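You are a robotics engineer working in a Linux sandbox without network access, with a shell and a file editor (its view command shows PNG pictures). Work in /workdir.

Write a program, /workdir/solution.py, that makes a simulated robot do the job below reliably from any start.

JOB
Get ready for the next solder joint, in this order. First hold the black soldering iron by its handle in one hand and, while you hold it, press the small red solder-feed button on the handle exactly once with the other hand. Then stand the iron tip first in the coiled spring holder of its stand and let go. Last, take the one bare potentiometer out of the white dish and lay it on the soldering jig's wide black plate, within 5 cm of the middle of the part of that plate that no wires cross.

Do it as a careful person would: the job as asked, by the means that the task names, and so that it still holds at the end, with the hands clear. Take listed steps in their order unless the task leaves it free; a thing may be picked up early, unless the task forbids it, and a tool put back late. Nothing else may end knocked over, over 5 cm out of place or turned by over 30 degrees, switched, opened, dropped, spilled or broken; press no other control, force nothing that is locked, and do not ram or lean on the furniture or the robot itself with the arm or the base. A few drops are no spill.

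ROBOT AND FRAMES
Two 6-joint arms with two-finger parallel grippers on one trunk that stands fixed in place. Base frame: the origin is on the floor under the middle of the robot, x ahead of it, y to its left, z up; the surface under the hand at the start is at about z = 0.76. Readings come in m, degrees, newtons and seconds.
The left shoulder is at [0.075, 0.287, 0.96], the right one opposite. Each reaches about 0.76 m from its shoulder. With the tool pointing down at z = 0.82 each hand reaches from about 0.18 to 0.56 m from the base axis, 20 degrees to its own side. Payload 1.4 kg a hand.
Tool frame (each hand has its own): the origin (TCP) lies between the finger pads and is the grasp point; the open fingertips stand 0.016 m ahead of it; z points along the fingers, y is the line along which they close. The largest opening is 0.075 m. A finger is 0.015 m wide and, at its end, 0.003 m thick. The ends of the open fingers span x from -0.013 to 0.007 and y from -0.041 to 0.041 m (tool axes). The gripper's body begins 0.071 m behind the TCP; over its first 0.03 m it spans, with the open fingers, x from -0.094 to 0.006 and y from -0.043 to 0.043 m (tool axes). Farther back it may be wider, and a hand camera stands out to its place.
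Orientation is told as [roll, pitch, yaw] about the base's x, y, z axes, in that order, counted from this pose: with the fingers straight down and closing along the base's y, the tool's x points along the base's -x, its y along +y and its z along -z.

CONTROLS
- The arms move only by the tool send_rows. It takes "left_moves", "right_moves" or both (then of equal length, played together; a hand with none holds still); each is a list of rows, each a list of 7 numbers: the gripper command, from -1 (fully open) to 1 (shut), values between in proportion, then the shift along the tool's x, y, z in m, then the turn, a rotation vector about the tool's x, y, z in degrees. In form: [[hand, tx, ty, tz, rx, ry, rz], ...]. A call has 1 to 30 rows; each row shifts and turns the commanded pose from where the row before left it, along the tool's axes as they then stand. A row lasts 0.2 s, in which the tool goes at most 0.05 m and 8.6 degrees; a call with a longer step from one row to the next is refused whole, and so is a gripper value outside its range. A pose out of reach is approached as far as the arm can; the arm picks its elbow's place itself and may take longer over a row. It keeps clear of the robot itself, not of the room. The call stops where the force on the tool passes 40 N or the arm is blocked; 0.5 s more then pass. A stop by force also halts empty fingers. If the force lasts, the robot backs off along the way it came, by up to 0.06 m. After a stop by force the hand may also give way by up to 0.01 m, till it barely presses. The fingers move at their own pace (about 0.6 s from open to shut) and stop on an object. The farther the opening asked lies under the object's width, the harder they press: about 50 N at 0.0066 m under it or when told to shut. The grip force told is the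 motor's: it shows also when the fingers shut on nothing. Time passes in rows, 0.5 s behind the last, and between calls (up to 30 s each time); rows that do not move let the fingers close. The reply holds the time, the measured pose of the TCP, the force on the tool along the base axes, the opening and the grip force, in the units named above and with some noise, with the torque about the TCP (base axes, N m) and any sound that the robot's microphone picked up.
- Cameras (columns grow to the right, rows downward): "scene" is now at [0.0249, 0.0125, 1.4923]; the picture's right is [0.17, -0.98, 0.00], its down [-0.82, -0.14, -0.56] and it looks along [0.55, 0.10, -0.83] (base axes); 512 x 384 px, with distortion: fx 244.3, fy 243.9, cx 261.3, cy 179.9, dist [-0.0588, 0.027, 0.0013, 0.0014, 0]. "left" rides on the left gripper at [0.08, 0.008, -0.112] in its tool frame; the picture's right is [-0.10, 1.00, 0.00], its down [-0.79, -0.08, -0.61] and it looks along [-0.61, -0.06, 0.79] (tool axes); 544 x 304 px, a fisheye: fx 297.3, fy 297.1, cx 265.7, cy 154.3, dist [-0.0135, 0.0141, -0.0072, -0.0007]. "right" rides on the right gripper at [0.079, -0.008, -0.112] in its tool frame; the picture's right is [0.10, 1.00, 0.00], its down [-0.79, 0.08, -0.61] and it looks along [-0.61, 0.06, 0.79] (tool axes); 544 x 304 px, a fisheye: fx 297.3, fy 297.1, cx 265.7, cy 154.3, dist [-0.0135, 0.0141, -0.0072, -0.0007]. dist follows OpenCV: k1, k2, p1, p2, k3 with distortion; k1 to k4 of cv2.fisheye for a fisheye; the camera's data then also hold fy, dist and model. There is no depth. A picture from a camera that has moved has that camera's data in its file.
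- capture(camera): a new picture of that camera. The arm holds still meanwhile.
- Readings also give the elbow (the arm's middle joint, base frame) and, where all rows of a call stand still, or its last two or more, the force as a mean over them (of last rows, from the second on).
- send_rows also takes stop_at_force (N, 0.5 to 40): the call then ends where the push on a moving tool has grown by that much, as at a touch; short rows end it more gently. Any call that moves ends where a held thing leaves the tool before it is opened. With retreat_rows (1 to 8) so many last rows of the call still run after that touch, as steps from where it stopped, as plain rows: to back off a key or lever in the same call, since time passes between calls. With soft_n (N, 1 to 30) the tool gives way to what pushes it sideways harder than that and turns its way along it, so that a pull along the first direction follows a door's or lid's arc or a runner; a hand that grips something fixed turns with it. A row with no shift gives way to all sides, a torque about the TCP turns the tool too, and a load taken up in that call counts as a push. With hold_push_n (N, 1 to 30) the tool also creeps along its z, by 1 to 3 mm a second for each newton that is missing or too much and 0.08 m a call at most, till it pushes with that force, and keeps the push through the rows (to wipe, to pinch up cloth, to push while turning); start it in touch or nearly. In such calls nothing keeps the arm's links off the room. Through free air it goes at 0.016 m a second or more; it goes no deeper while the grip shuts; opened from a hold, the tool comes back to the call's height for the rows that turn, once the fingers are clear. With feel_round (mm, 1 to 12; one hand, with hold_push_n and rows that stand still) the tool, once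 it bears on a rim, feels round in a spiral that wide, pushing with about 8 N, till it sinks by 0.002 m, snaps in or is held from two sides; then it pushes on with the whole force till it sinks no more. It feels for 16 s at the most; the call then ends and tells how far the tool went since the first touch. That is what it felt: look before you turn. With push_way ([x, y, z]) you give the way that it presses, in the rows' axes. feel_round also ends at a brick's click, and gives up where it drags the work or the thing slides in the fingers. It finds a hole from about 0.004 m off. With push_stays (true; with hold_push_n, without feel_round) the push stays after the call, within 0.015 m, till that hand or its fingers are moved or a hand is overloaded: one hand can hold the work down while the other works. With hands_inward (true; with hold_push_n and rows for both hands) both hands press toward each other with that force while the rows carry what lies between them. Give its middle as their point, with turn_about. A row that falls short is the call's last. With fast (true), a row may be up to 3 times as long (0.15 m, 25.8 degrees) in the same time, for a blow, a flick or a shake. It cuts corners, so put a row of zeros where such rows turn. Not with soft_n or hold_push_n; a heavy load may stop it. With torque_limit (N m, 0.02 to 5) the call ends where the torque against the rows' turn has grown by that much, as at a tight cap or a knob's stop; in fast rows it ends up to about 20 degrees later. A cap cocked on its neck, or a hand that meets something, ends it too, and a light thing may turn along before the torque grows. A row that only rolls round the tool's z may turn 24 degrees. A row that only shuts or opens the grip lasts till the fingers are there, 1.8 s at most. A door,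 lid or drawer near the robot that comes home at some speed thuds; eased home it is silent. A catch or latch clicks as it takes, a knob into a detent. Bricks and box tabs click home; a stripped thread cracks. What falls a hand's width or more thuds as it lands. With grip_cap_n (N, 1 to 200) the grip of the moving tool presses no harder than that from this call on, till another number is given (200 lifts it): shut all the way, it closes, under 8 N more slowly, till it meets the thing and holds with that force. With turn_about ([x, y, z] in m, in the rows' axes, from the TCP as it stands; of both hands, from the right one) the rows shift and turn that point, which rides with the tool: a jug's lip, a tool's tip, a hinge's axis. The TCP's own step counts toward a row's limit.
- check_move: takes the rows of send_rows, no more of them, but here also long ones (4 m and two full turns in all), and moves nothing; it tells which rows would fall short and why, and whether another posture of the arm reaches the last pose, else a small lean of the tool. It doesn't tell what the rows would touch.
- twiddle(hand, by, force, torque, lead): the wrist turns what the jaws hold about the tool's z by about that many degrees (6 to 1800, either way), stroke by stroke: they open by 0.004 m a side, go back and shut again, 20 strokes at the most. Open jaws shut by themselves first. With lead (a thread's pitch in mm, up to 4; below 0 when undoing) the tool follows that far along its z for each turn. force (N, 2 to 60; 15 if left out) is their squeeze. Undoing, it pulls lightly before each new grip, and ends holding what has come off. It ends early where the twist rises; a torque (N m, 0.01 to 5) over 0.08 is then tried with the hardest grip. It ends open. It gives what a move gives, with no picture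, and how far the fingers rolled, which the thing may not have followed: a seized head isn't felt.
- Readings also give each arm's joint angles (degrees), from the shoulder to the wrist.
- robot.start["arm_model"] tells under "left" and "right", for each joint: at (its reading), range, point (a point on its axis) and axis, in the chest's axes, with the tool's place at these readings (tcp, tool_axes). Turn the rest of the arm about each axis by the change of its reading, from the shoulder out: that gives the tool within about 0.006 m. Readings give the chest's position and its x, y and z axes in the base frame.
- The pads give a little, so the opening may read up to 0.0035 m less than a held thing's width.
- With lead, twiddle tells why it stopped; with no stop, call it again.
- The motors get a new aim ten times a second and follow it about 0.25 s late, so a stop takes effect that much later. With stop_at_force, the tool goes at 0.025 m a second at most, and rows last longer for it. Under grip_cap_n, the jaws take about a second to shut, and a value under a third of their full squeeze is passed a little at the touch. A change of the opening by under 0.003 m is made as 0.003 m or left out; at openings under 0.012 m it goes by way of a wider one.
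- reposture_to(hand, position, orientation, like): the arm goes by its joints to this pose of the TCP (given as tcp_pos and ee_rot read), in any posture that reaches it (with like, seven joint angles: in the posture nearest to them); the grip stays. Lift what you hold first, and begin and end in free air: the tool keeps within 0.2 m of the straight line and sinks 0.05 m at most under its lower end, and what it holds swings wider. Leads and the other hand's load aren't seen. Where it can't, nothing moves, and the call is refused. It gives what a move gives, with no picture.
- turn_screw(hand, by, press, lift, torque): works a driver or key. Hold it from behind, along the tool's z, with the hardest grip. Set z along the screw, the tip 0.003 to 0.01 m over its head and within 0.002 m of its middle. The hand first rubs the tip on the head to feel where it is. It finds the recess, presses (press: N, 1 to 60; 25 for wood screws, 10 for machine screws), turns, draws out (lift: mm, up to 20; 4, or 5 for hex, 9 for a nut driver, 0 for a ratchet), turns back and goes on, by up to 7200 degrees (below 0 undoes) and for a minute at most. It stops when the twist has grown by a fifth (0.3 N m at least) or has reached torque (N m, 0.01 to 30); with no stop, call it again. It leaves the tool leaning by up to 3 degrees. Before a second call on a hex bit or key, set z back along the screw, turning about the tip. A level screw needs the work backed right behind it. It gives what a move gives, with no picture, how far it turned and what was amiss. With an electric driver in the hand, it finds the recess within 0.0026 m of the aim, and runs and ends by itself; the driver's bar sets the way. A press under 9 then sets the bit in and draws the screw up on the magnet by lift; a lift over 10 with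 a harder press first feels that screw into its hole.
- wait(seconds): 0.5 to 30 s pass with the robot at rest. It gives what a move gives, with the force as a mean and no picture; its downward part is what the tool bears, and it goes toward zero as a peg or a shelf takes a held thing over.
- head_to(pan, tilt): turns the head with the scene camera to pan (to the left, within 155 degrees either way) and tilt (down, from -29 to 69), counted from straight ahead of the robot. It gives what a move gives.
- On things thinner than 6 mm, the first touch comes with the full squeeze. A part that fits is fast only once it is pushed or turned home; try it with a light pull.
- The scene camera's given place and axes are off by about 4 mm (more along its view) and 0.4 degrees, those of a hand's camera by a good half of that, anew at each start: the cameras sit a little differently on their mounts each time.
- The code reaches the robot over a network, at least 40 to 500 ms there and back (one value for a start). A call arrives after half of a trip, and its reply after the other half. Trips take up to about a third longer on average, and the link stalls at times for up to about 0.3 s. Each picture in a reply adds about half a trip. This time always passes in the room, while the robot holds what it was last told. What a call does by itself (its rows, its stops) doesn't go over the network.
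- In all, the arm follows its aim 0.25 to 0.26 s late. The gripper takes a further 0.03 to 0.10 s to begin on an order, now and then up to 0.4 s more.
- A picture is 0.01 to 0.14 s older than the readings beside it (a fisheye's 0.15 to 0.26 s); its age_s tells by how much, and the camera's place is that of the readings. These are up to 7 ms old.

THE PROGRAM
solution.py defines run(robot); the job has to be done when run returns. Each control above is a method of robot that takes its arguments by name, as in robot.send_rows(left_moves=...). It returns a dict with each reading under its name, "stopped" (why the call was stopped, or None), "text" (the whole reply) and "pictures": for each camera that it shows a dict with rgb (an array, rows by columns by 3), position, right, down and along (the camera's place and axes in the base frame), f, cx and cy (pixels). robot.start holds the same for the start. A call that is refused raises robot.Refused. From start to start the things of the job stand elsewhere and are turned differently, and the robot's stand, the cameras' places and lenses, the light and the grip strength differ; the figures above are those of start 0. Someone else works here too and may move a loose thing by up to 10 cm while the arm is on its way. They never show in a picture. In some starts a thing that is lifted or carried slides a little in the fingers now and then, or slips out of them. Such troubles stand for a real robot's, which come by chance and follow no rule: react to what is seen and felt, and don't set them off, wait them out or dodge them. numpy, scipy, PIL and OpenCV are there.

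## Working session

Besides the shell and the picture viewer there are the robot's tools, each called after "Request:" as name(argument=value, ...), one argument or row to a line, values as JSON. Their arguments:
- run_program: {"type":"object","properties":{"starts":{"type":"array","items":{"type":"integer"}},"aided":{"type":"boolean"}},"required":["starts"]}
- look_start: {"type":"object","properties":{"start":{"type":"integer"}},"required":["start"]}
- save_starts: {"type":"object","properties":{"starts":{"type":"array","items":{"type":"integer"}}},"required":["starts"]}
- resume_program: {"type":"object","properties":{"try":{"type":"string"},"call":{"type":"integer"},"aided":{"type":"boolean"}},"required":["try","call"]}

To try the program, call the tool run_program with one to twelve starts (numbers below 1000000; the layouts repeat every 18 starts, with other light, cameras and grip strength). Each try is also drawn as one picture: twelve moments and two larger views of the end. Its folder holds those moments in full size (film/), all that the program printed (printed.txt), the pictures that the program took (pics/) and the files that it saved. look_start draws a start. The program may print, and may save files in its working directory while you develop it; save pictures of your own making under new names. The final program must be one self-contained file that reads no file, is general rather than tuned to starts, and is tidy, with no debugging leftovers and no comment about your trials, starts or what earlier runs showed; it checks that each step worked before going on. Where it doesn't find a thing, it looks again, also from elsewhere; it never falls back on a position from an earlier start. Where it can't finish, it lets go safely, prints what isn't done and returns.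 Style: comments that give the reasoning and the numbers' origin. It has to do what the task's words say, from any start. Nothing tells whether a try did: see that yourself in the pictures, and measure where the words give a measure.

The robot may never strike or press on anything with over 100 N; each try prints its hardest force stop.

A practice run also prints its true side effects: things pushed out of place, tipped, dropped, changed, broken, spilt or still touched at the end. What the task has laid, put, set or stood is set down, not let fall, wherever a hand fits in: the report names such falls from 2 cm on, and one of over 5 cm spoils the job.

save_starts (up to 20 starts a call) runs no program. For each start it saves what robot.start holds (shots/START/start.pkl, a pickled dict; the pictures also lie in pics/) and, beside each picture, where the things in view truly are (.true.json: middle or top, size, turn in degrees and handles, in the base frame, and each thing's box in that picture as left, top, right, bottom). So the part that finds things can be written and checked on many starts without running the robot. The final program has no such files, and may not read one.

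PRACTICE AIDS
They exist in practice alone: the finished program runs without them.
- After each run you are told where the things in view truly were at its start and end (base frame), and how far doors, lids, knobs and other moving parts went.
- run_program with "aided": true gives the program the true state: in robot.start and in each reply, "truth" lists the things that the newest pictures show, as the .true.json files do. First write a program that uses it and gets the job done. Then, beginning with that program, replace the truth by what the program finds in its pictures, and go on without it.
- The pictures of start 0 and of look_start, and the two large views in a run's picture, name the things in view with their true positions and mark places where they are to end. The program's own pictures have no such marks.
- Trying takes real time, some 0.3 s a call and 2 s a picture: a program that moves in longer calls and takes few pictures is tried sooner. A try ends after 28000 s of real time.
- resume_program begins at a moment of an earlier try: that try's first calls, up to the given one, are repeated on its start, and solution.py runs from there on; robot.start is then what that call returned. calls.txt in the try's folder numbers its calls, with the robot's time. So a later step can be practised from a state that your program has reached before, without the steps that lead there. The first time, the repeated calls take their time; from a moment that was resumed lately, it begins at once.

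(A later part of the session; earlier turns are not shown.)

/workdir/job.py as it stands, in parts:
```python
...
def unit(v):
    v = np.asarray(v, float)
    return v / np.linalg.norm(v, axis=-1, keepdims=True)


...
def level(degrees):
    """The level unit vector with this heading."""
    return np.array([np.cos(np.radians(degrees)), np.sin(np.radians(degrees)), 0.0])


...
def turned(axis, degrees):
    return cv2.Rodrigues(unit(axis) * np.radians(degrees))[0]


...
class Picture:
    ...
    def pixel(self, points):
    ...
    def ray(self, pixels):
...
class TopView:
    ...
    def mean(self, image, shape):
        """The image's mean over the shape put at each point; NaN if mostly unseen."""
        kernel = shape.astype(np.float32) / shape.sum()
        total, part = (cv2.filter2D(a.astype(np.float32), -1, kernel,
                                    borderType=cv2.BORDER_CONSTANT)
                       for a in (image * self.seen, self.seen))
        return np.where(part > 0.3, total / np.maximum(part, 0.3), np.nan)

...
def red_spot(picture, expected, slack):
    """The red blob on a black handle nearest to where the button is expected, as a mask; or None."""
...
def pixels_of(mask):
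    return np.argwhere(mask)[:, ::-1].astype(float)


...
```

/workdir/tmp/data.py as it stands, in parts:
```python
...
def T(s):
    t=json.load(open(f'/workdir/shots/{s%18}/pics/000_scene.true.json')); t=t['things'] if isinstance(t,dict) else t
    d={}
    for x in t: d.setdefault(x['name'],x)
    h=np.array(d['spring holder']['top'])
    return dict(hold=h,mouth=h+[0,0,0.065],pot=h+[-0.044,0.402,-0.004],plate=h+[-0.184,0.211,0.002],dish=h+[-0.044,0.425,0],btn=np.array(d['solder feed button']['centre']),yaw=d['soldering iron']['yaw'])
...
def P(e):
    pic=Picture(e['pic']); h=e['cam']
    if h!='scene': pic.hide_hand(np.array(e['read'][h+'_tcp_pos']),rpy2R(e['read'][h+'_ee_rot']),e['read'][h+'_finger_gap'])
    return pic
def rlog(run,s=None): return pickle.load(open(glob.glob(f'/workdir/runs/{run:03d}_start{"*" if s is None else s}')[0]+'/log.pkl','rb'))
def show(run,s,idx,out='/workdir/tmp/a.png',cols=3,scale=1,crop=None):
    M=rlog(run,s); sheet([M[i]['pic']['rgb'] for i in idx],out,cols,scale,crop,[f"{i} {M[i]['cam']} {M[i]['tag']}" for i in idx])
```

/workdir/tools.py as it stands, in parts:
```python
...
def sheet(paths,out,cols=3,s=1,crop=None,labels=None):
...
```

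View /workdir/tmp/a.png

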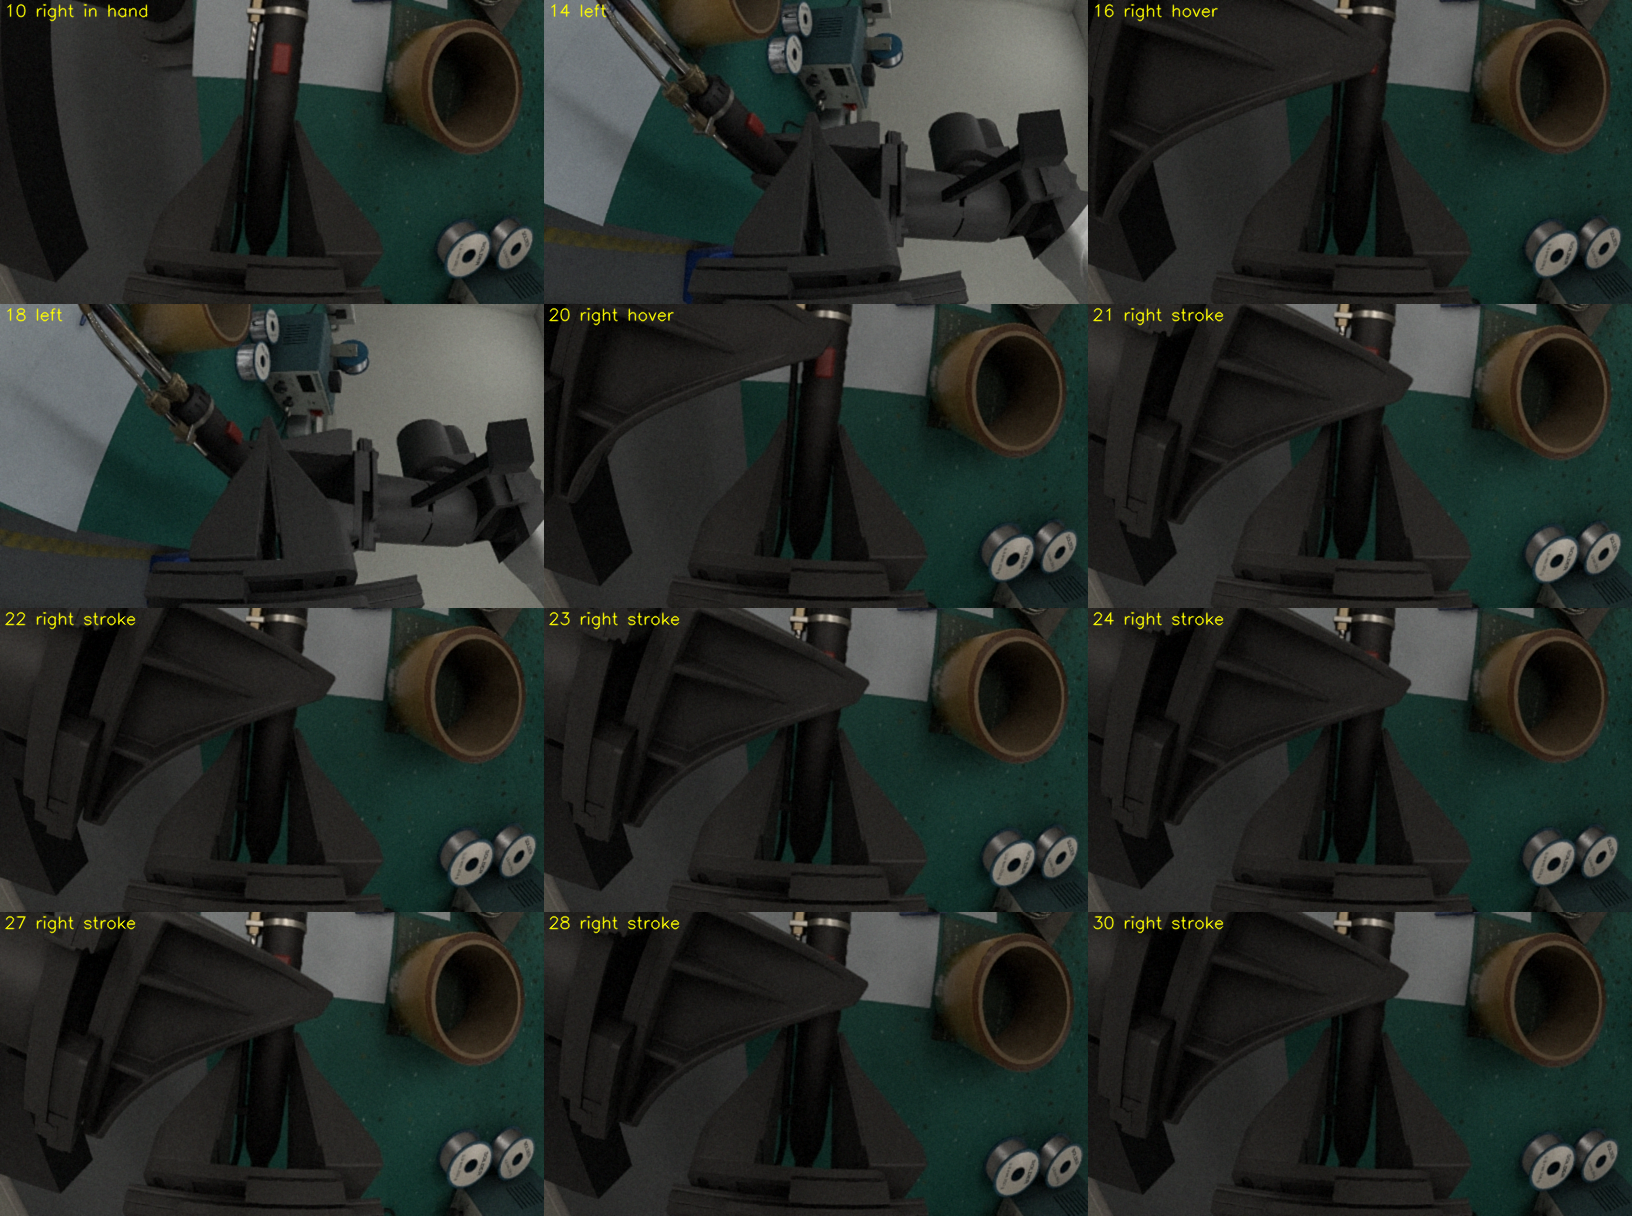

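```bash
cd /workdir/tmp; cat > a.py <<'E'
from data import *
import re
def strokes(run,s):
    M=rlog(run,s); out=[]
    for l in open(f'/workdir/runs/{run:03d}_start{s}/dev.txt'):
        m=re.match(r'\[c\d+ p(\d+) t[\d.]+\] stroke (\d+) \[(.*?)\] clicks (\d) (\d) (\d) \[(.*?)\]',l)
        if m: out.append((int(m[1]),int(m[2]),int(m[5]),float(m[7] or 0)))
    return M,out
if __name__=='__main__':
  for name,ss in (('a',[37,39,41,43,44,5]),('b',[22,25,32,47,50,52])):
    ims=[];lab=[]
    for s in ss:
        M,o=strokes(27,s)
        i0=[i for i,e in enumerate(M) if e['tag']=='in hand' and i<o[0][0]][-1]
        p=P(M[i0]); m=red_spot(p,p.place+p.ray([272,60])*0.1,120); c=pixels_of(m).mean(0)
        for i,rows,n,tr in o:
            a=np.clip((M[i]['pic']['rgb']/255.)**0.5*300,0,255).astype(np.uint8).copy()
            a=np.pad(a,((60,60),(60,60),(0,0)))
            cs,_=cv2.findContours(np.pad(m,60).astype(np.uint8),0,1); cv2.drawContours(a,cs,-1,(0,255,255),1)
            x,y=(c+60).astype(int); ims.append(a[y-65:y+95,x-85:x+75].copy()); lab.append(f'{s} n{n} {tr*1000:.1f}')
    sheet(ims,f'{name}.png',10,1.15,None,lab)
E
python a.py
```

```text
(no output)
```

View /workdir/tmp/a.png

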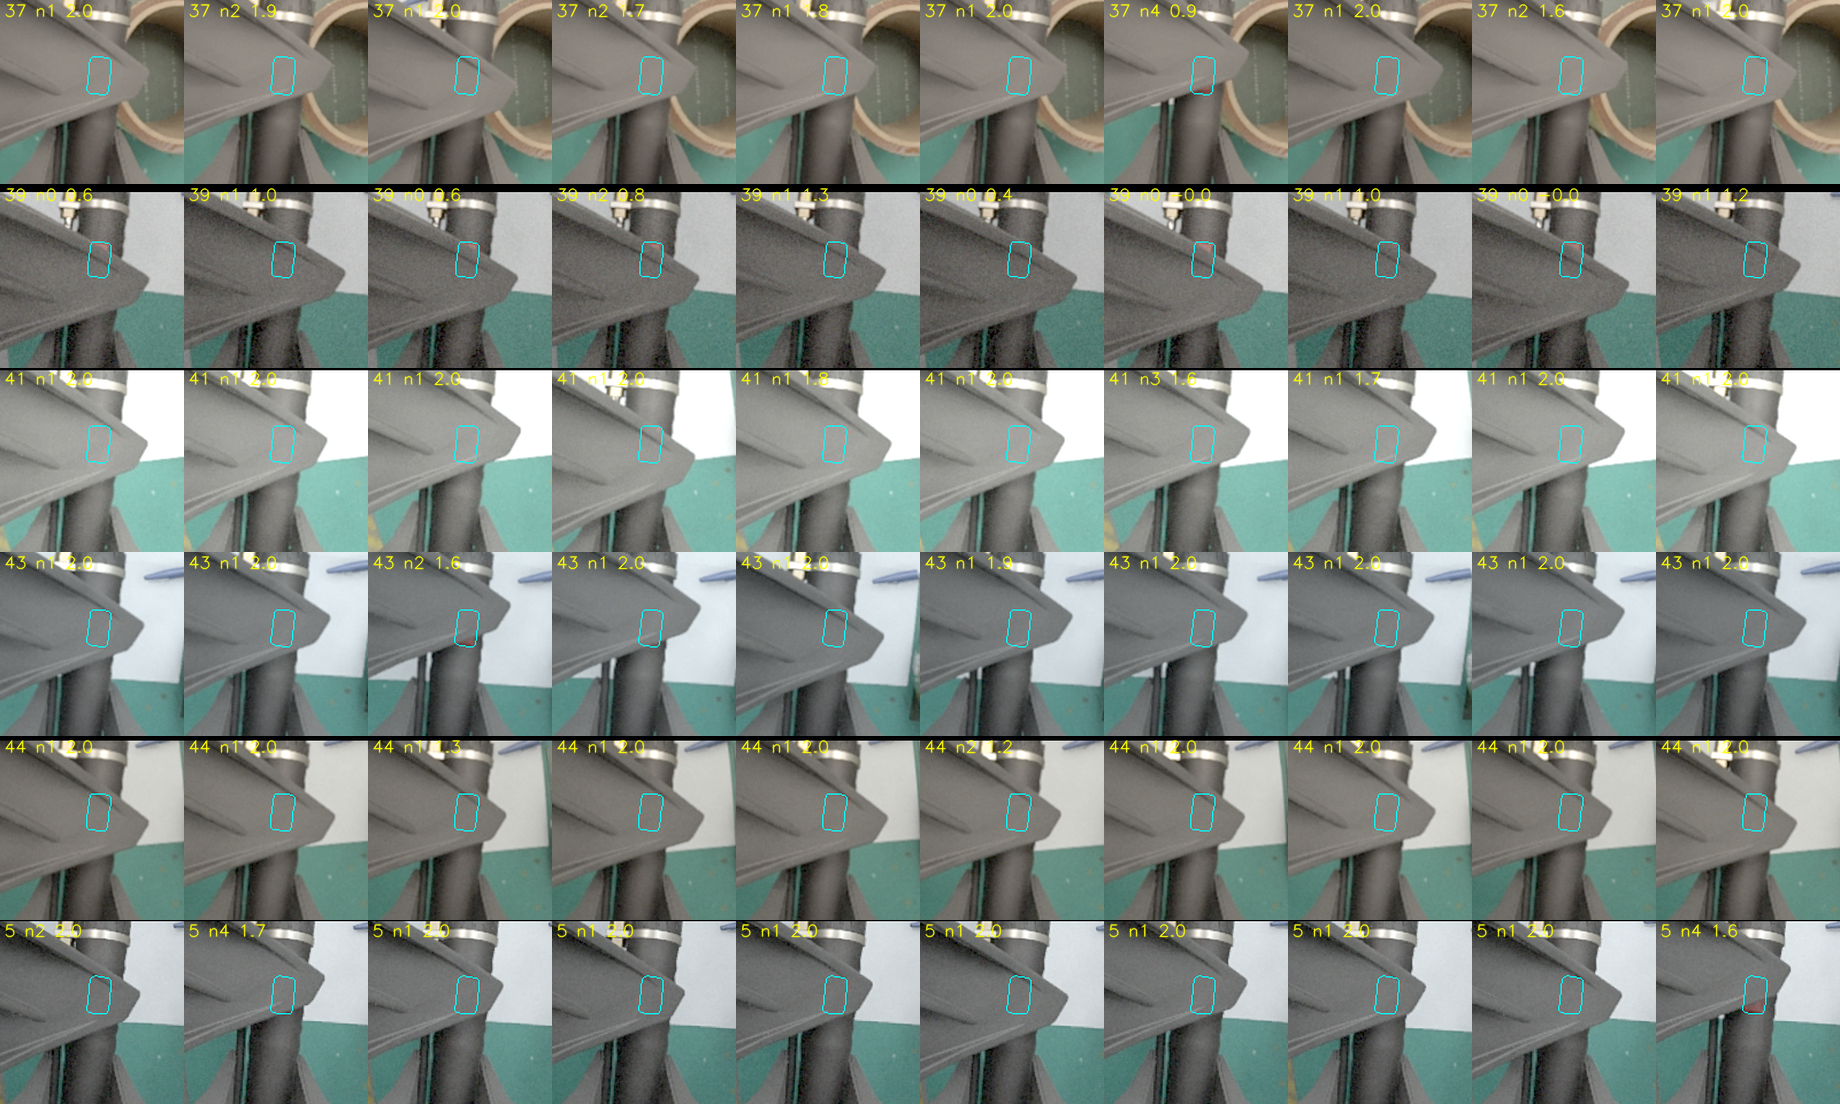

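View /workdir/tmp/b.png

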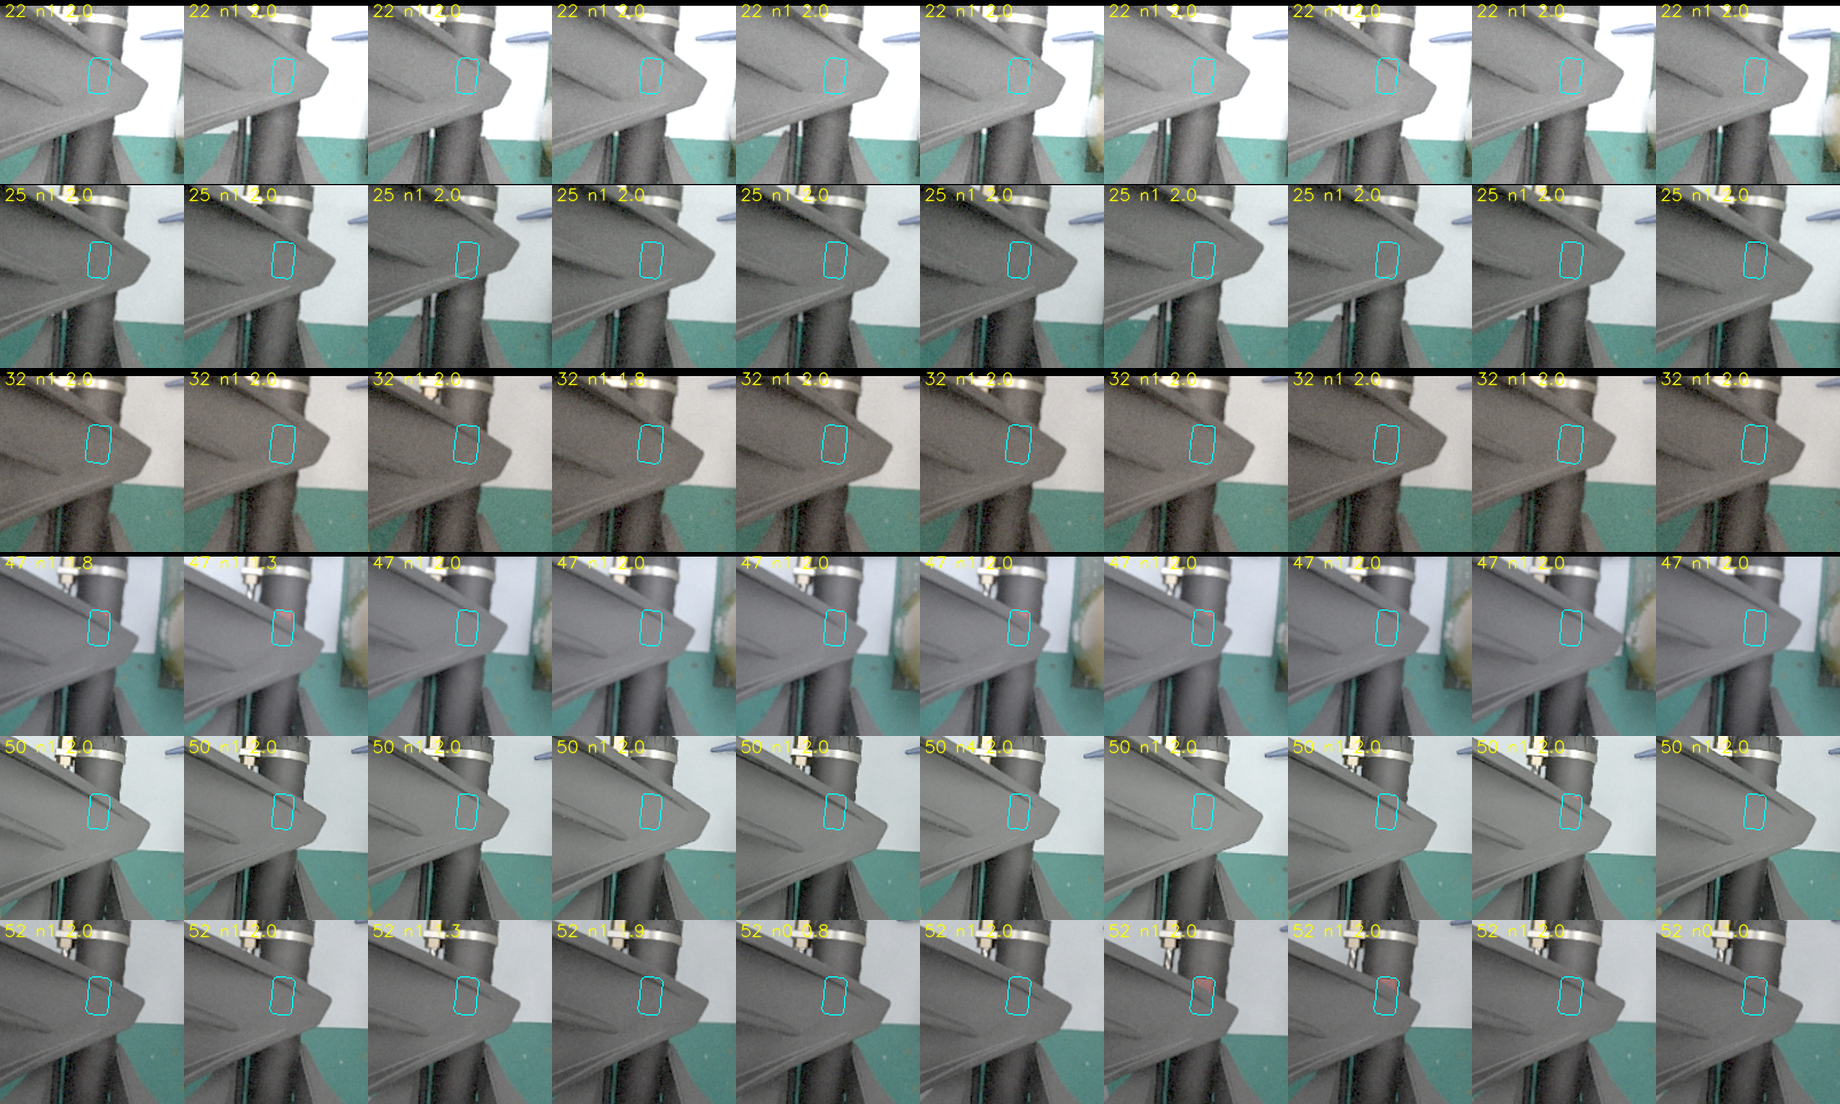

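```bash
cd /workdir/tmp; cp a.py strk.py; cat > a.py <<'E'
from strk import *
M,o=strokes(27,25)
a=np.clip((M[o[0][0]]['pic']['rgb']/255.)**0.5*300,0,255).astype(np.uint8)
a=cv2.resize(a[0:160,150:360],None,fx=6,fy=6,interpolation=cv2.INTER_CUBIC)
for x in range(0,210,10): cv2.line(a,(x*6,0),(x*6,8),(255,255,0)); cv2.putText(a,str(x+150),(x*6,22),0,0.4,(255,255,0))
for y in range(0,160,10): cv2.line(a,(0,y*6),(8,y*6),(255,255,0)); cv2.putText(a,str(y),(10,y*6+4),0,0.4,(255,255,0))
cv2.imwrite('a.png',a[...,::-1])
E
python a.py
```

```text
(no output)
```

View /workdir/tmp/a.png

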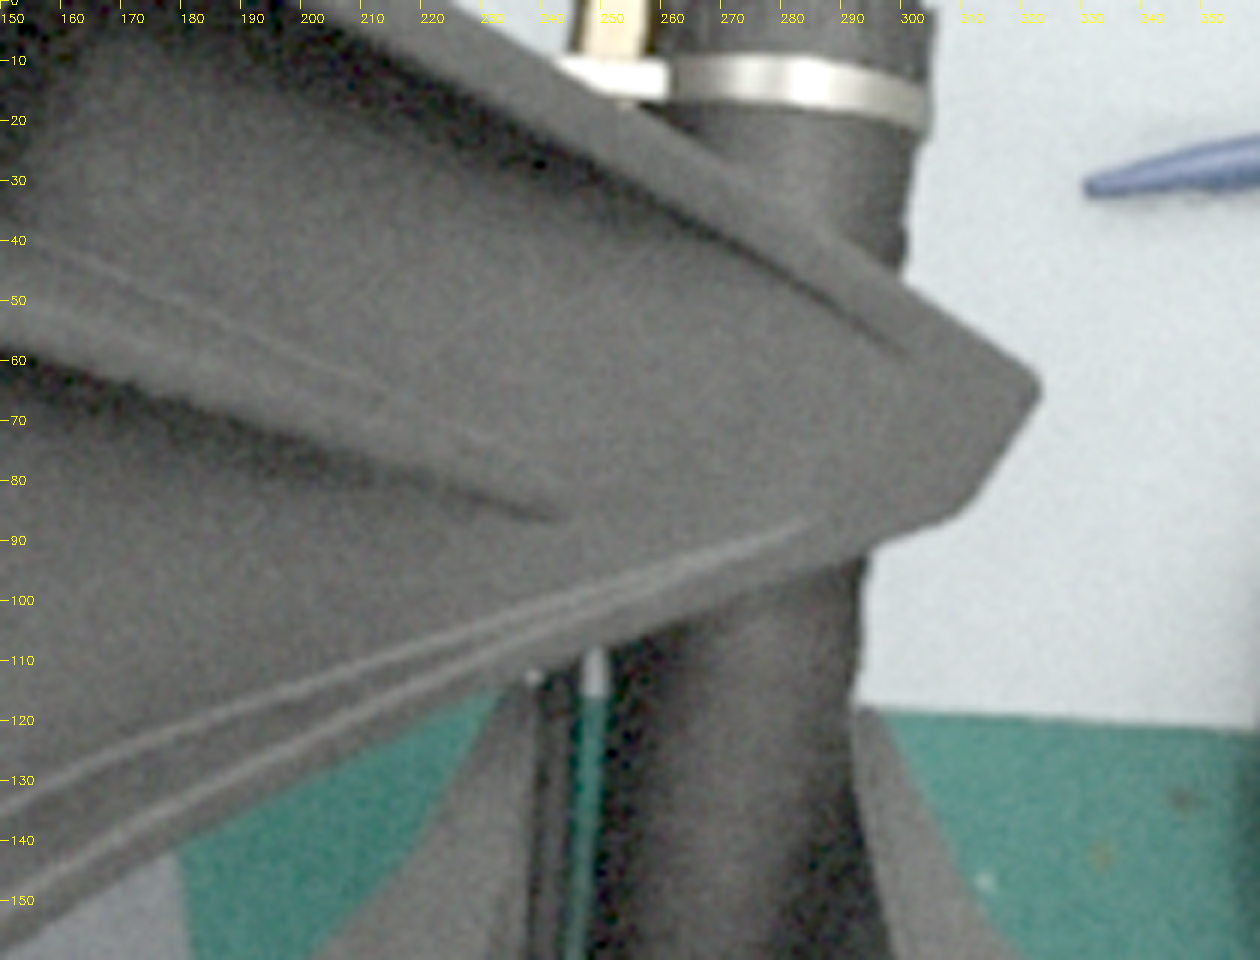

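```bash
cd /workdir/tmp; cat > fing.py <<'E'
from strk import *
# finger outline in the right camera, relative to the middle of the tip
TIP=np.array([316.5,75.5])
EDGES=[((235,6),(321,62),1.0),((322,67),(311,84),1.5),((306,86),(240,110),1.0),((240,110),(180,140),0.6)]
def locate(rgb,guess):
    g=cv2.GaussianBlur(np.log(rgb.astype(np.float32)+8),(0,0),0.9); gx,gy=[cv2.Sobel(g,-1,*o)/8 for o in ((1,0),(0,1))]
    best=(-1,)
    for ang in np.arange(-12,12.1,2):
        R=turned(UP,ang)[:2,:2]; S=np.zeros((91,101),np.float32)
        for a,b,w in EDGES:
            a,b=R@(np.array(a)-TIP),R@(np.array(b)-TIP); n=unit([b[1]-a[1],a[0]-b[0]])
            E=np.pad(np.minimum(np.abs(gx*n[0]+gy*n[1]).max(-1),0.08),200)
            for t in np.linspace(0,1,16):
                x,y=np.round(a+t*(b-a)+guess+200).astype(int); S+=w*E[y-45:y+46,x-50:x+51]
        S=cv2.GaussianBlur(S,(0,0),0.7); j,i=np.unravel_index(S.argmax(),S.shape)
        if S.max()>best[0]: best=(S.max(),guess+[i-50,j-45],ang)
    return best
def table(run,ss):
    R=[]
    for s in ss:
        M,o=strokes(run,s)
        if not o: continue
        i0=[i for i,e in enumerate(M) if e['tag']=='in hand' and i<o[0][0]][-1]
        p=P(M[i0]); m=red_spot(p,p.place+p.ray([272,60])*0.1,120); c=pixels_of(m).mean(0)
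        for k,(i,rows,n,tr) in enumerate(o):
            sc,t,ang=locate(M[i]['pic']['rgb'],np.round(c+[42,8])); d=(t-c)/2.5
            u=level(28+ang)[:2]; R.append((s,k,rows,n,tr*1000,d@u,d@[-u[1],u[0]],d[0],d[1],ang,sc))
    return np.array(R)
def plot(R,out='a.png',xi=7,yi=8,lim=(4,30,-12,16)):
    im=np.full((1000,1000,3),255,np.uint8); f=lambda x,y:(int((x-lim[0])/(lim[1]-lim[0])*1000),int((y-lim[2])/(lim[3]-lim[2])*1000))
    for x in range(lim[0],lim[1],2): cv2.line(im,f(x,lim[2]),f(x,lim[3]),(225,)*3); cv2.putText(im,str(x),(f(x,0)[0],12),0,0.45,(0,0,0))
    for y in range(lim[2],lim[3],2): cv2.line(im,f(lim[0],y),f(lim[1],y),(225,)*3); cv2.putText(im,str(y),(0,f(0,y)[1]),0,0.45,(0,0,0))
    rng=np.random.default_rng(0)
    for r in R:
        c=(0,0,255) if r[3]>1 else (255,0,0) if r[3]==0 else (0,160,0) if r[4]>1.95 else (0,190,255)
        p=f(r[xi]+rng.uniform(-.15,.15),r[yi]+rng.uniform(-.15,.15)); cv2.circle(im,p,6,c,-1)
        if c!=(0,160,0): cv2.putText(im,f'{r[0]:.0f}:{r[4]:.1f}',(p[0]+7,p[1]+4),0,0.4,c)
    cv2.imwrite(out,im)
if __name__=='__main__':
    R=table(27,[37,39,41,43,44,5,22,25,32,47,50,52]); np.save('r27.npy',R); plot(R)
    for s in np.unique(R[:,0]): print(s,R[R[:,0]==s][0,5:],R[R[:,0]==s][:,9].mean())
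E
python fing.py
```

```text
5.0 [12.799 -2.262 12.495  3.578 -2.     4.711] 0.0
22.0 [16.627  1.238 13.78   9.386  2.     4.68 ] 2.8
25.0 [15.752 -3.695 15.643  4.132  0.     4.949] 0.2
32.0 [17.789 -2.135 16.709  6.466  0.     4.856] 0.6
37.0 [14.71  -2.67  14.074  5.043  2.     4.307] 1.6
39.0 [18.721  1.97  15.227 11.067  2.     4.921] 2.4
41.0 [15.119 -1.129 13.879  6.101  0.     4.717] -0.8
43.0 [13.493 -3.92  13.754  2.873  0.     4.799] 0.4
44.0 [17.411 -1.638 15.897  7.287  2.     4.701] 3.6
47.0 [13.949  1.819 11.74   7.75  -2.     4.768] -0.8
50.0 [18.167  0.581 15.768  9.042  0.     4.924] -0.6
52.0 [15.442 -0.025 14.327  5.762 -6.     4.786] -4.2
```

View /workdir/tmp/a.png

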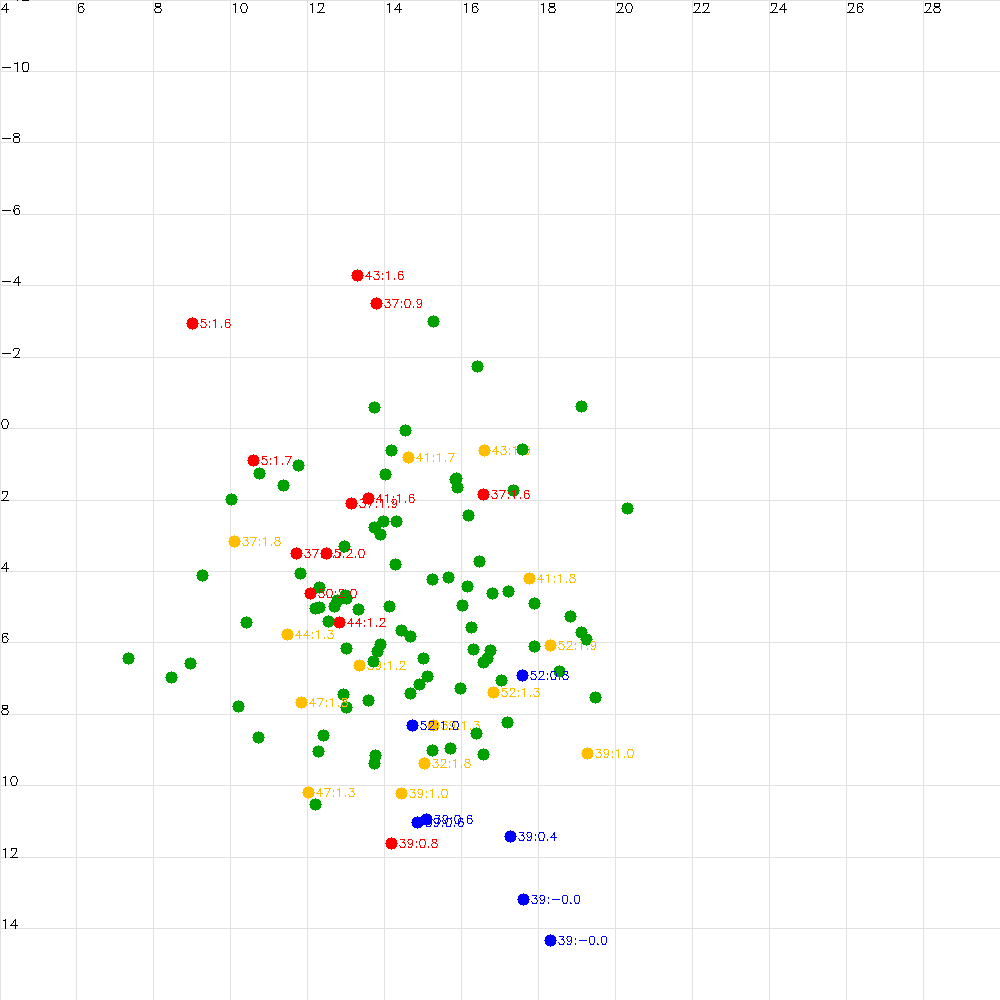

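```bash
cd /workdir/tmp; cat > a.py <<'E'
from data import *
M=rlog(27,47)
for i,e in enumerate(M[44:]): print(i+44,e['cam'],e['tag'],end=' | ')
show(27,47,[46,49,52,55,56,57,58,60,61],cols=3,scale=1.1)
E
python a.py; ls ../runs/027_start47/film; tail -32 ../runs/027_start47/calls.txt | cut -c1-220
```

```text
44 left  | 45 scene  | 46 right  | 47 right upright | 48 left  | 49 left  | 50 scene measure | 51 left  | 52 left  | 53 scene measure | 54 left  | 55 left  | 56 scene measure | 57 scene    true  | 58 scene stands | 59 left  | 60 left stands | 61 scene head iron | 62 scene head iron | 63 scene head iron | 64 scene head iron | 65 scene head iron | 66 scene head iron | 00_0s.png
01_17s.png
02_40s.png
03_66s.png
04_88s.png
05_117s.png
06_153s.png
07_198s.png
08_233s.png
09_253s.png
10_276s.png
11_284s.png
164 241.2 s capture
165 241.9 s capture
166 245.2 s send_rows
167 245.7 s capture
168 247.2 s wait
169 247.6 s capture
170 248.2 s capture
171 250.1 s send_rows
172 252.4 s send_rows
173 252.7 s capture
174 254.7 s send_rows
175 257.0 s send_rows
176 261.2 s send_rows
177 261.5 s capture
178 262.3 s capture
179 263.8 s wait
180 264.1 s capture
181 266.4 s send_rows
182 270.9 s send_rows
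183 272.0 s send_rows
184 272.3 s capture
185 273.8 s send_rows
186 274.2 s capture
187 275.8 s send_rows
188 276.1 s capture
189 277.8 s send_rows
190 278.1 s capture
191 279.7 s send_rows
192 280.0 s capture
193 281.6 s send_rows
194 282.0 s capture
195 283.6 s send_rows
```

View /workdir/tmp/a.png

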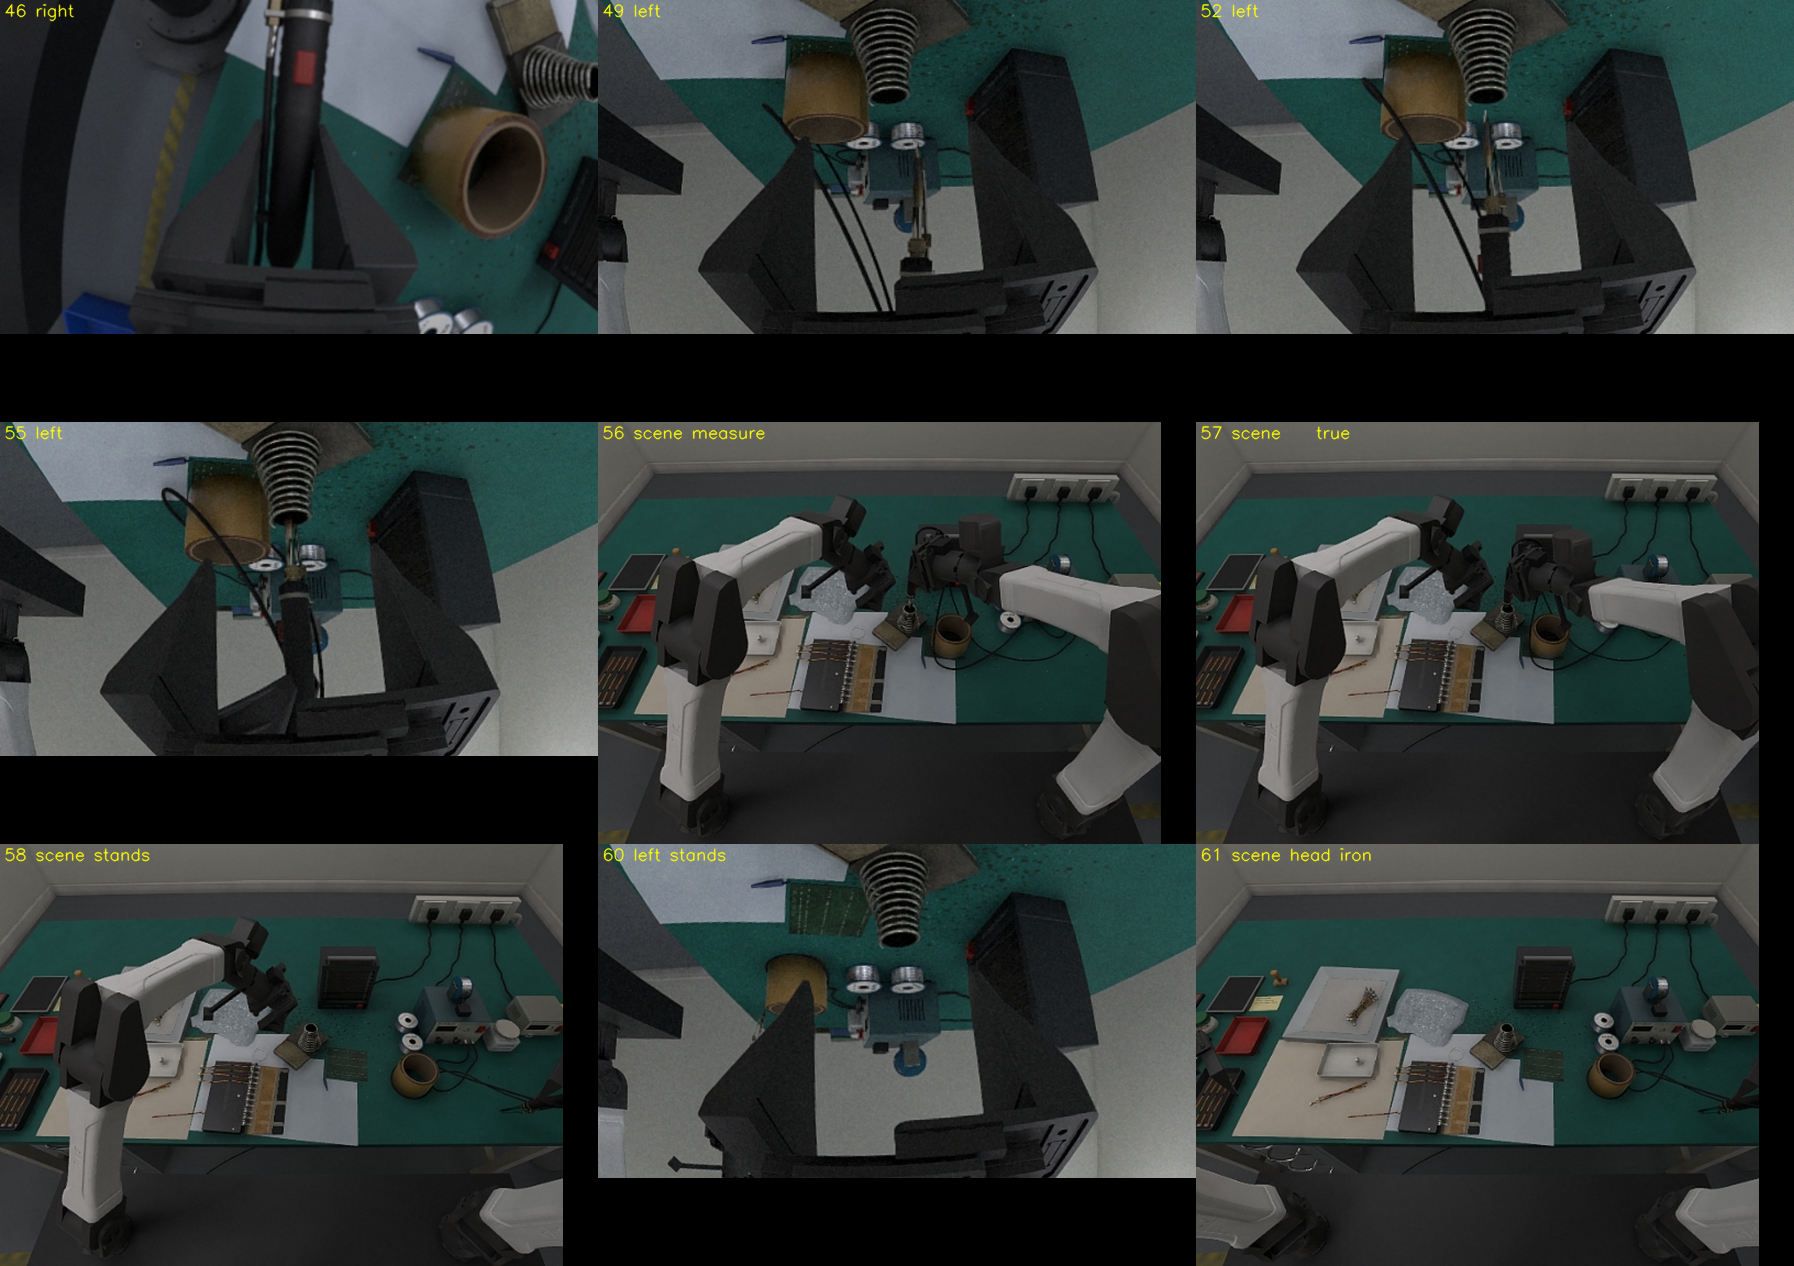

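View /workdir/runs/027_start47/film.png

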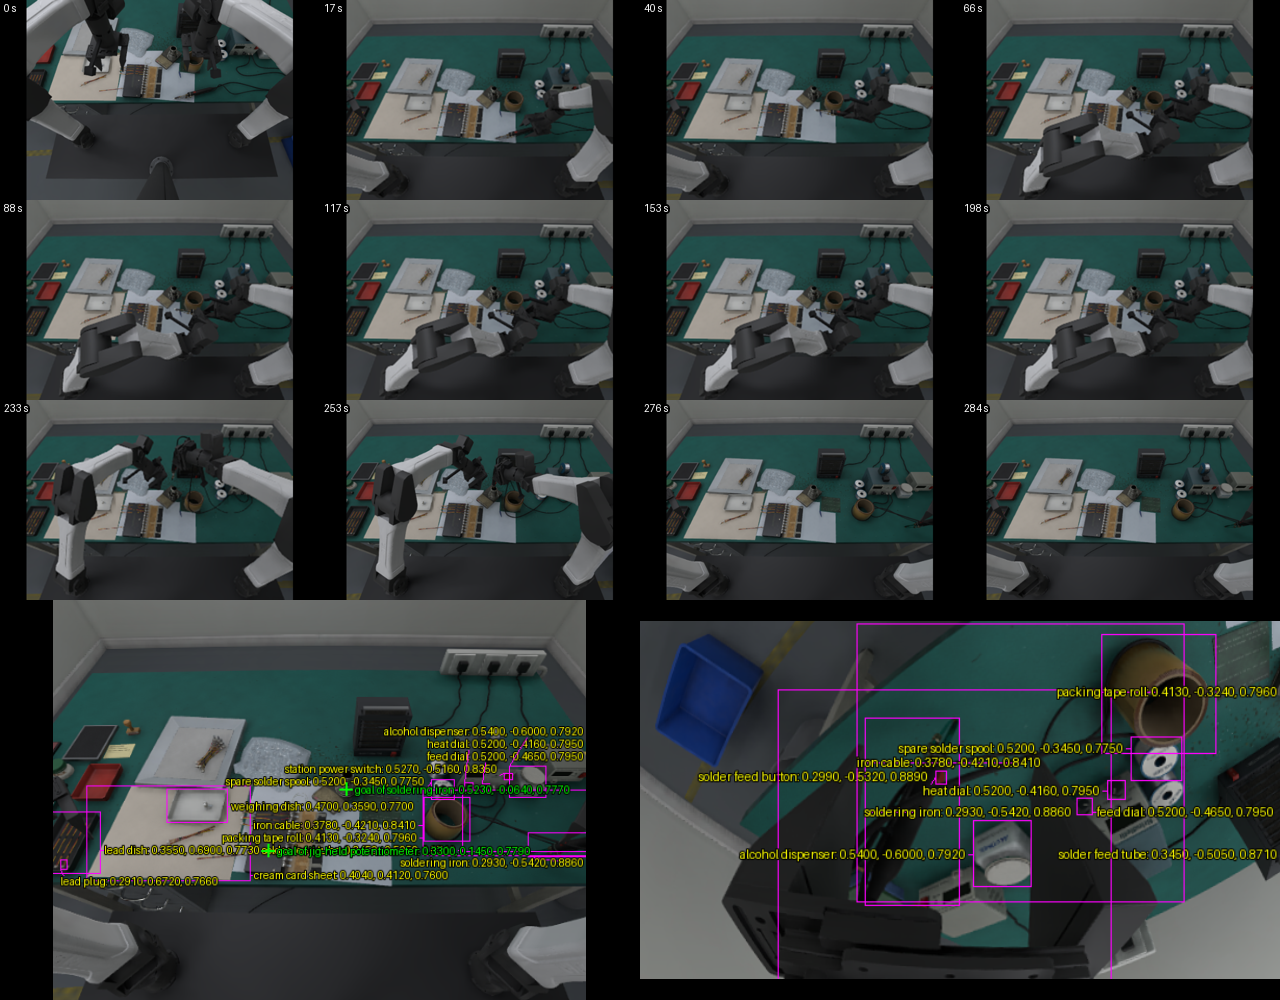

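```bash
cd /workdir/tmp; cat > a.py <<'E'
from data import *
ims=[];lab=[]
for s in [47,37,39,41,43,44,50,52,5,22,25,32]:
    M=rlog(27,s); i=[k for k,e in enumerate(M) if 'true' in e['tag']][-1]
    p=P(M[i]); c=p.pixel(T(s)['mouth']+[0,-0.05,0.08]).astype(int)
    for k in (i,i+1):
        a=np.clip((M[k]['pic']['rgb']/255.)**0.5*290,0,255).astype(np.uint8)
        ims.append(a[c[1]-50:c[1]+90,c[0]-50:c[0]+70].copy()); lab.append(s)
sheet(ims,'a.png',6,2.6,None,lab)
E
python a.py
```

```text
(no output)
```

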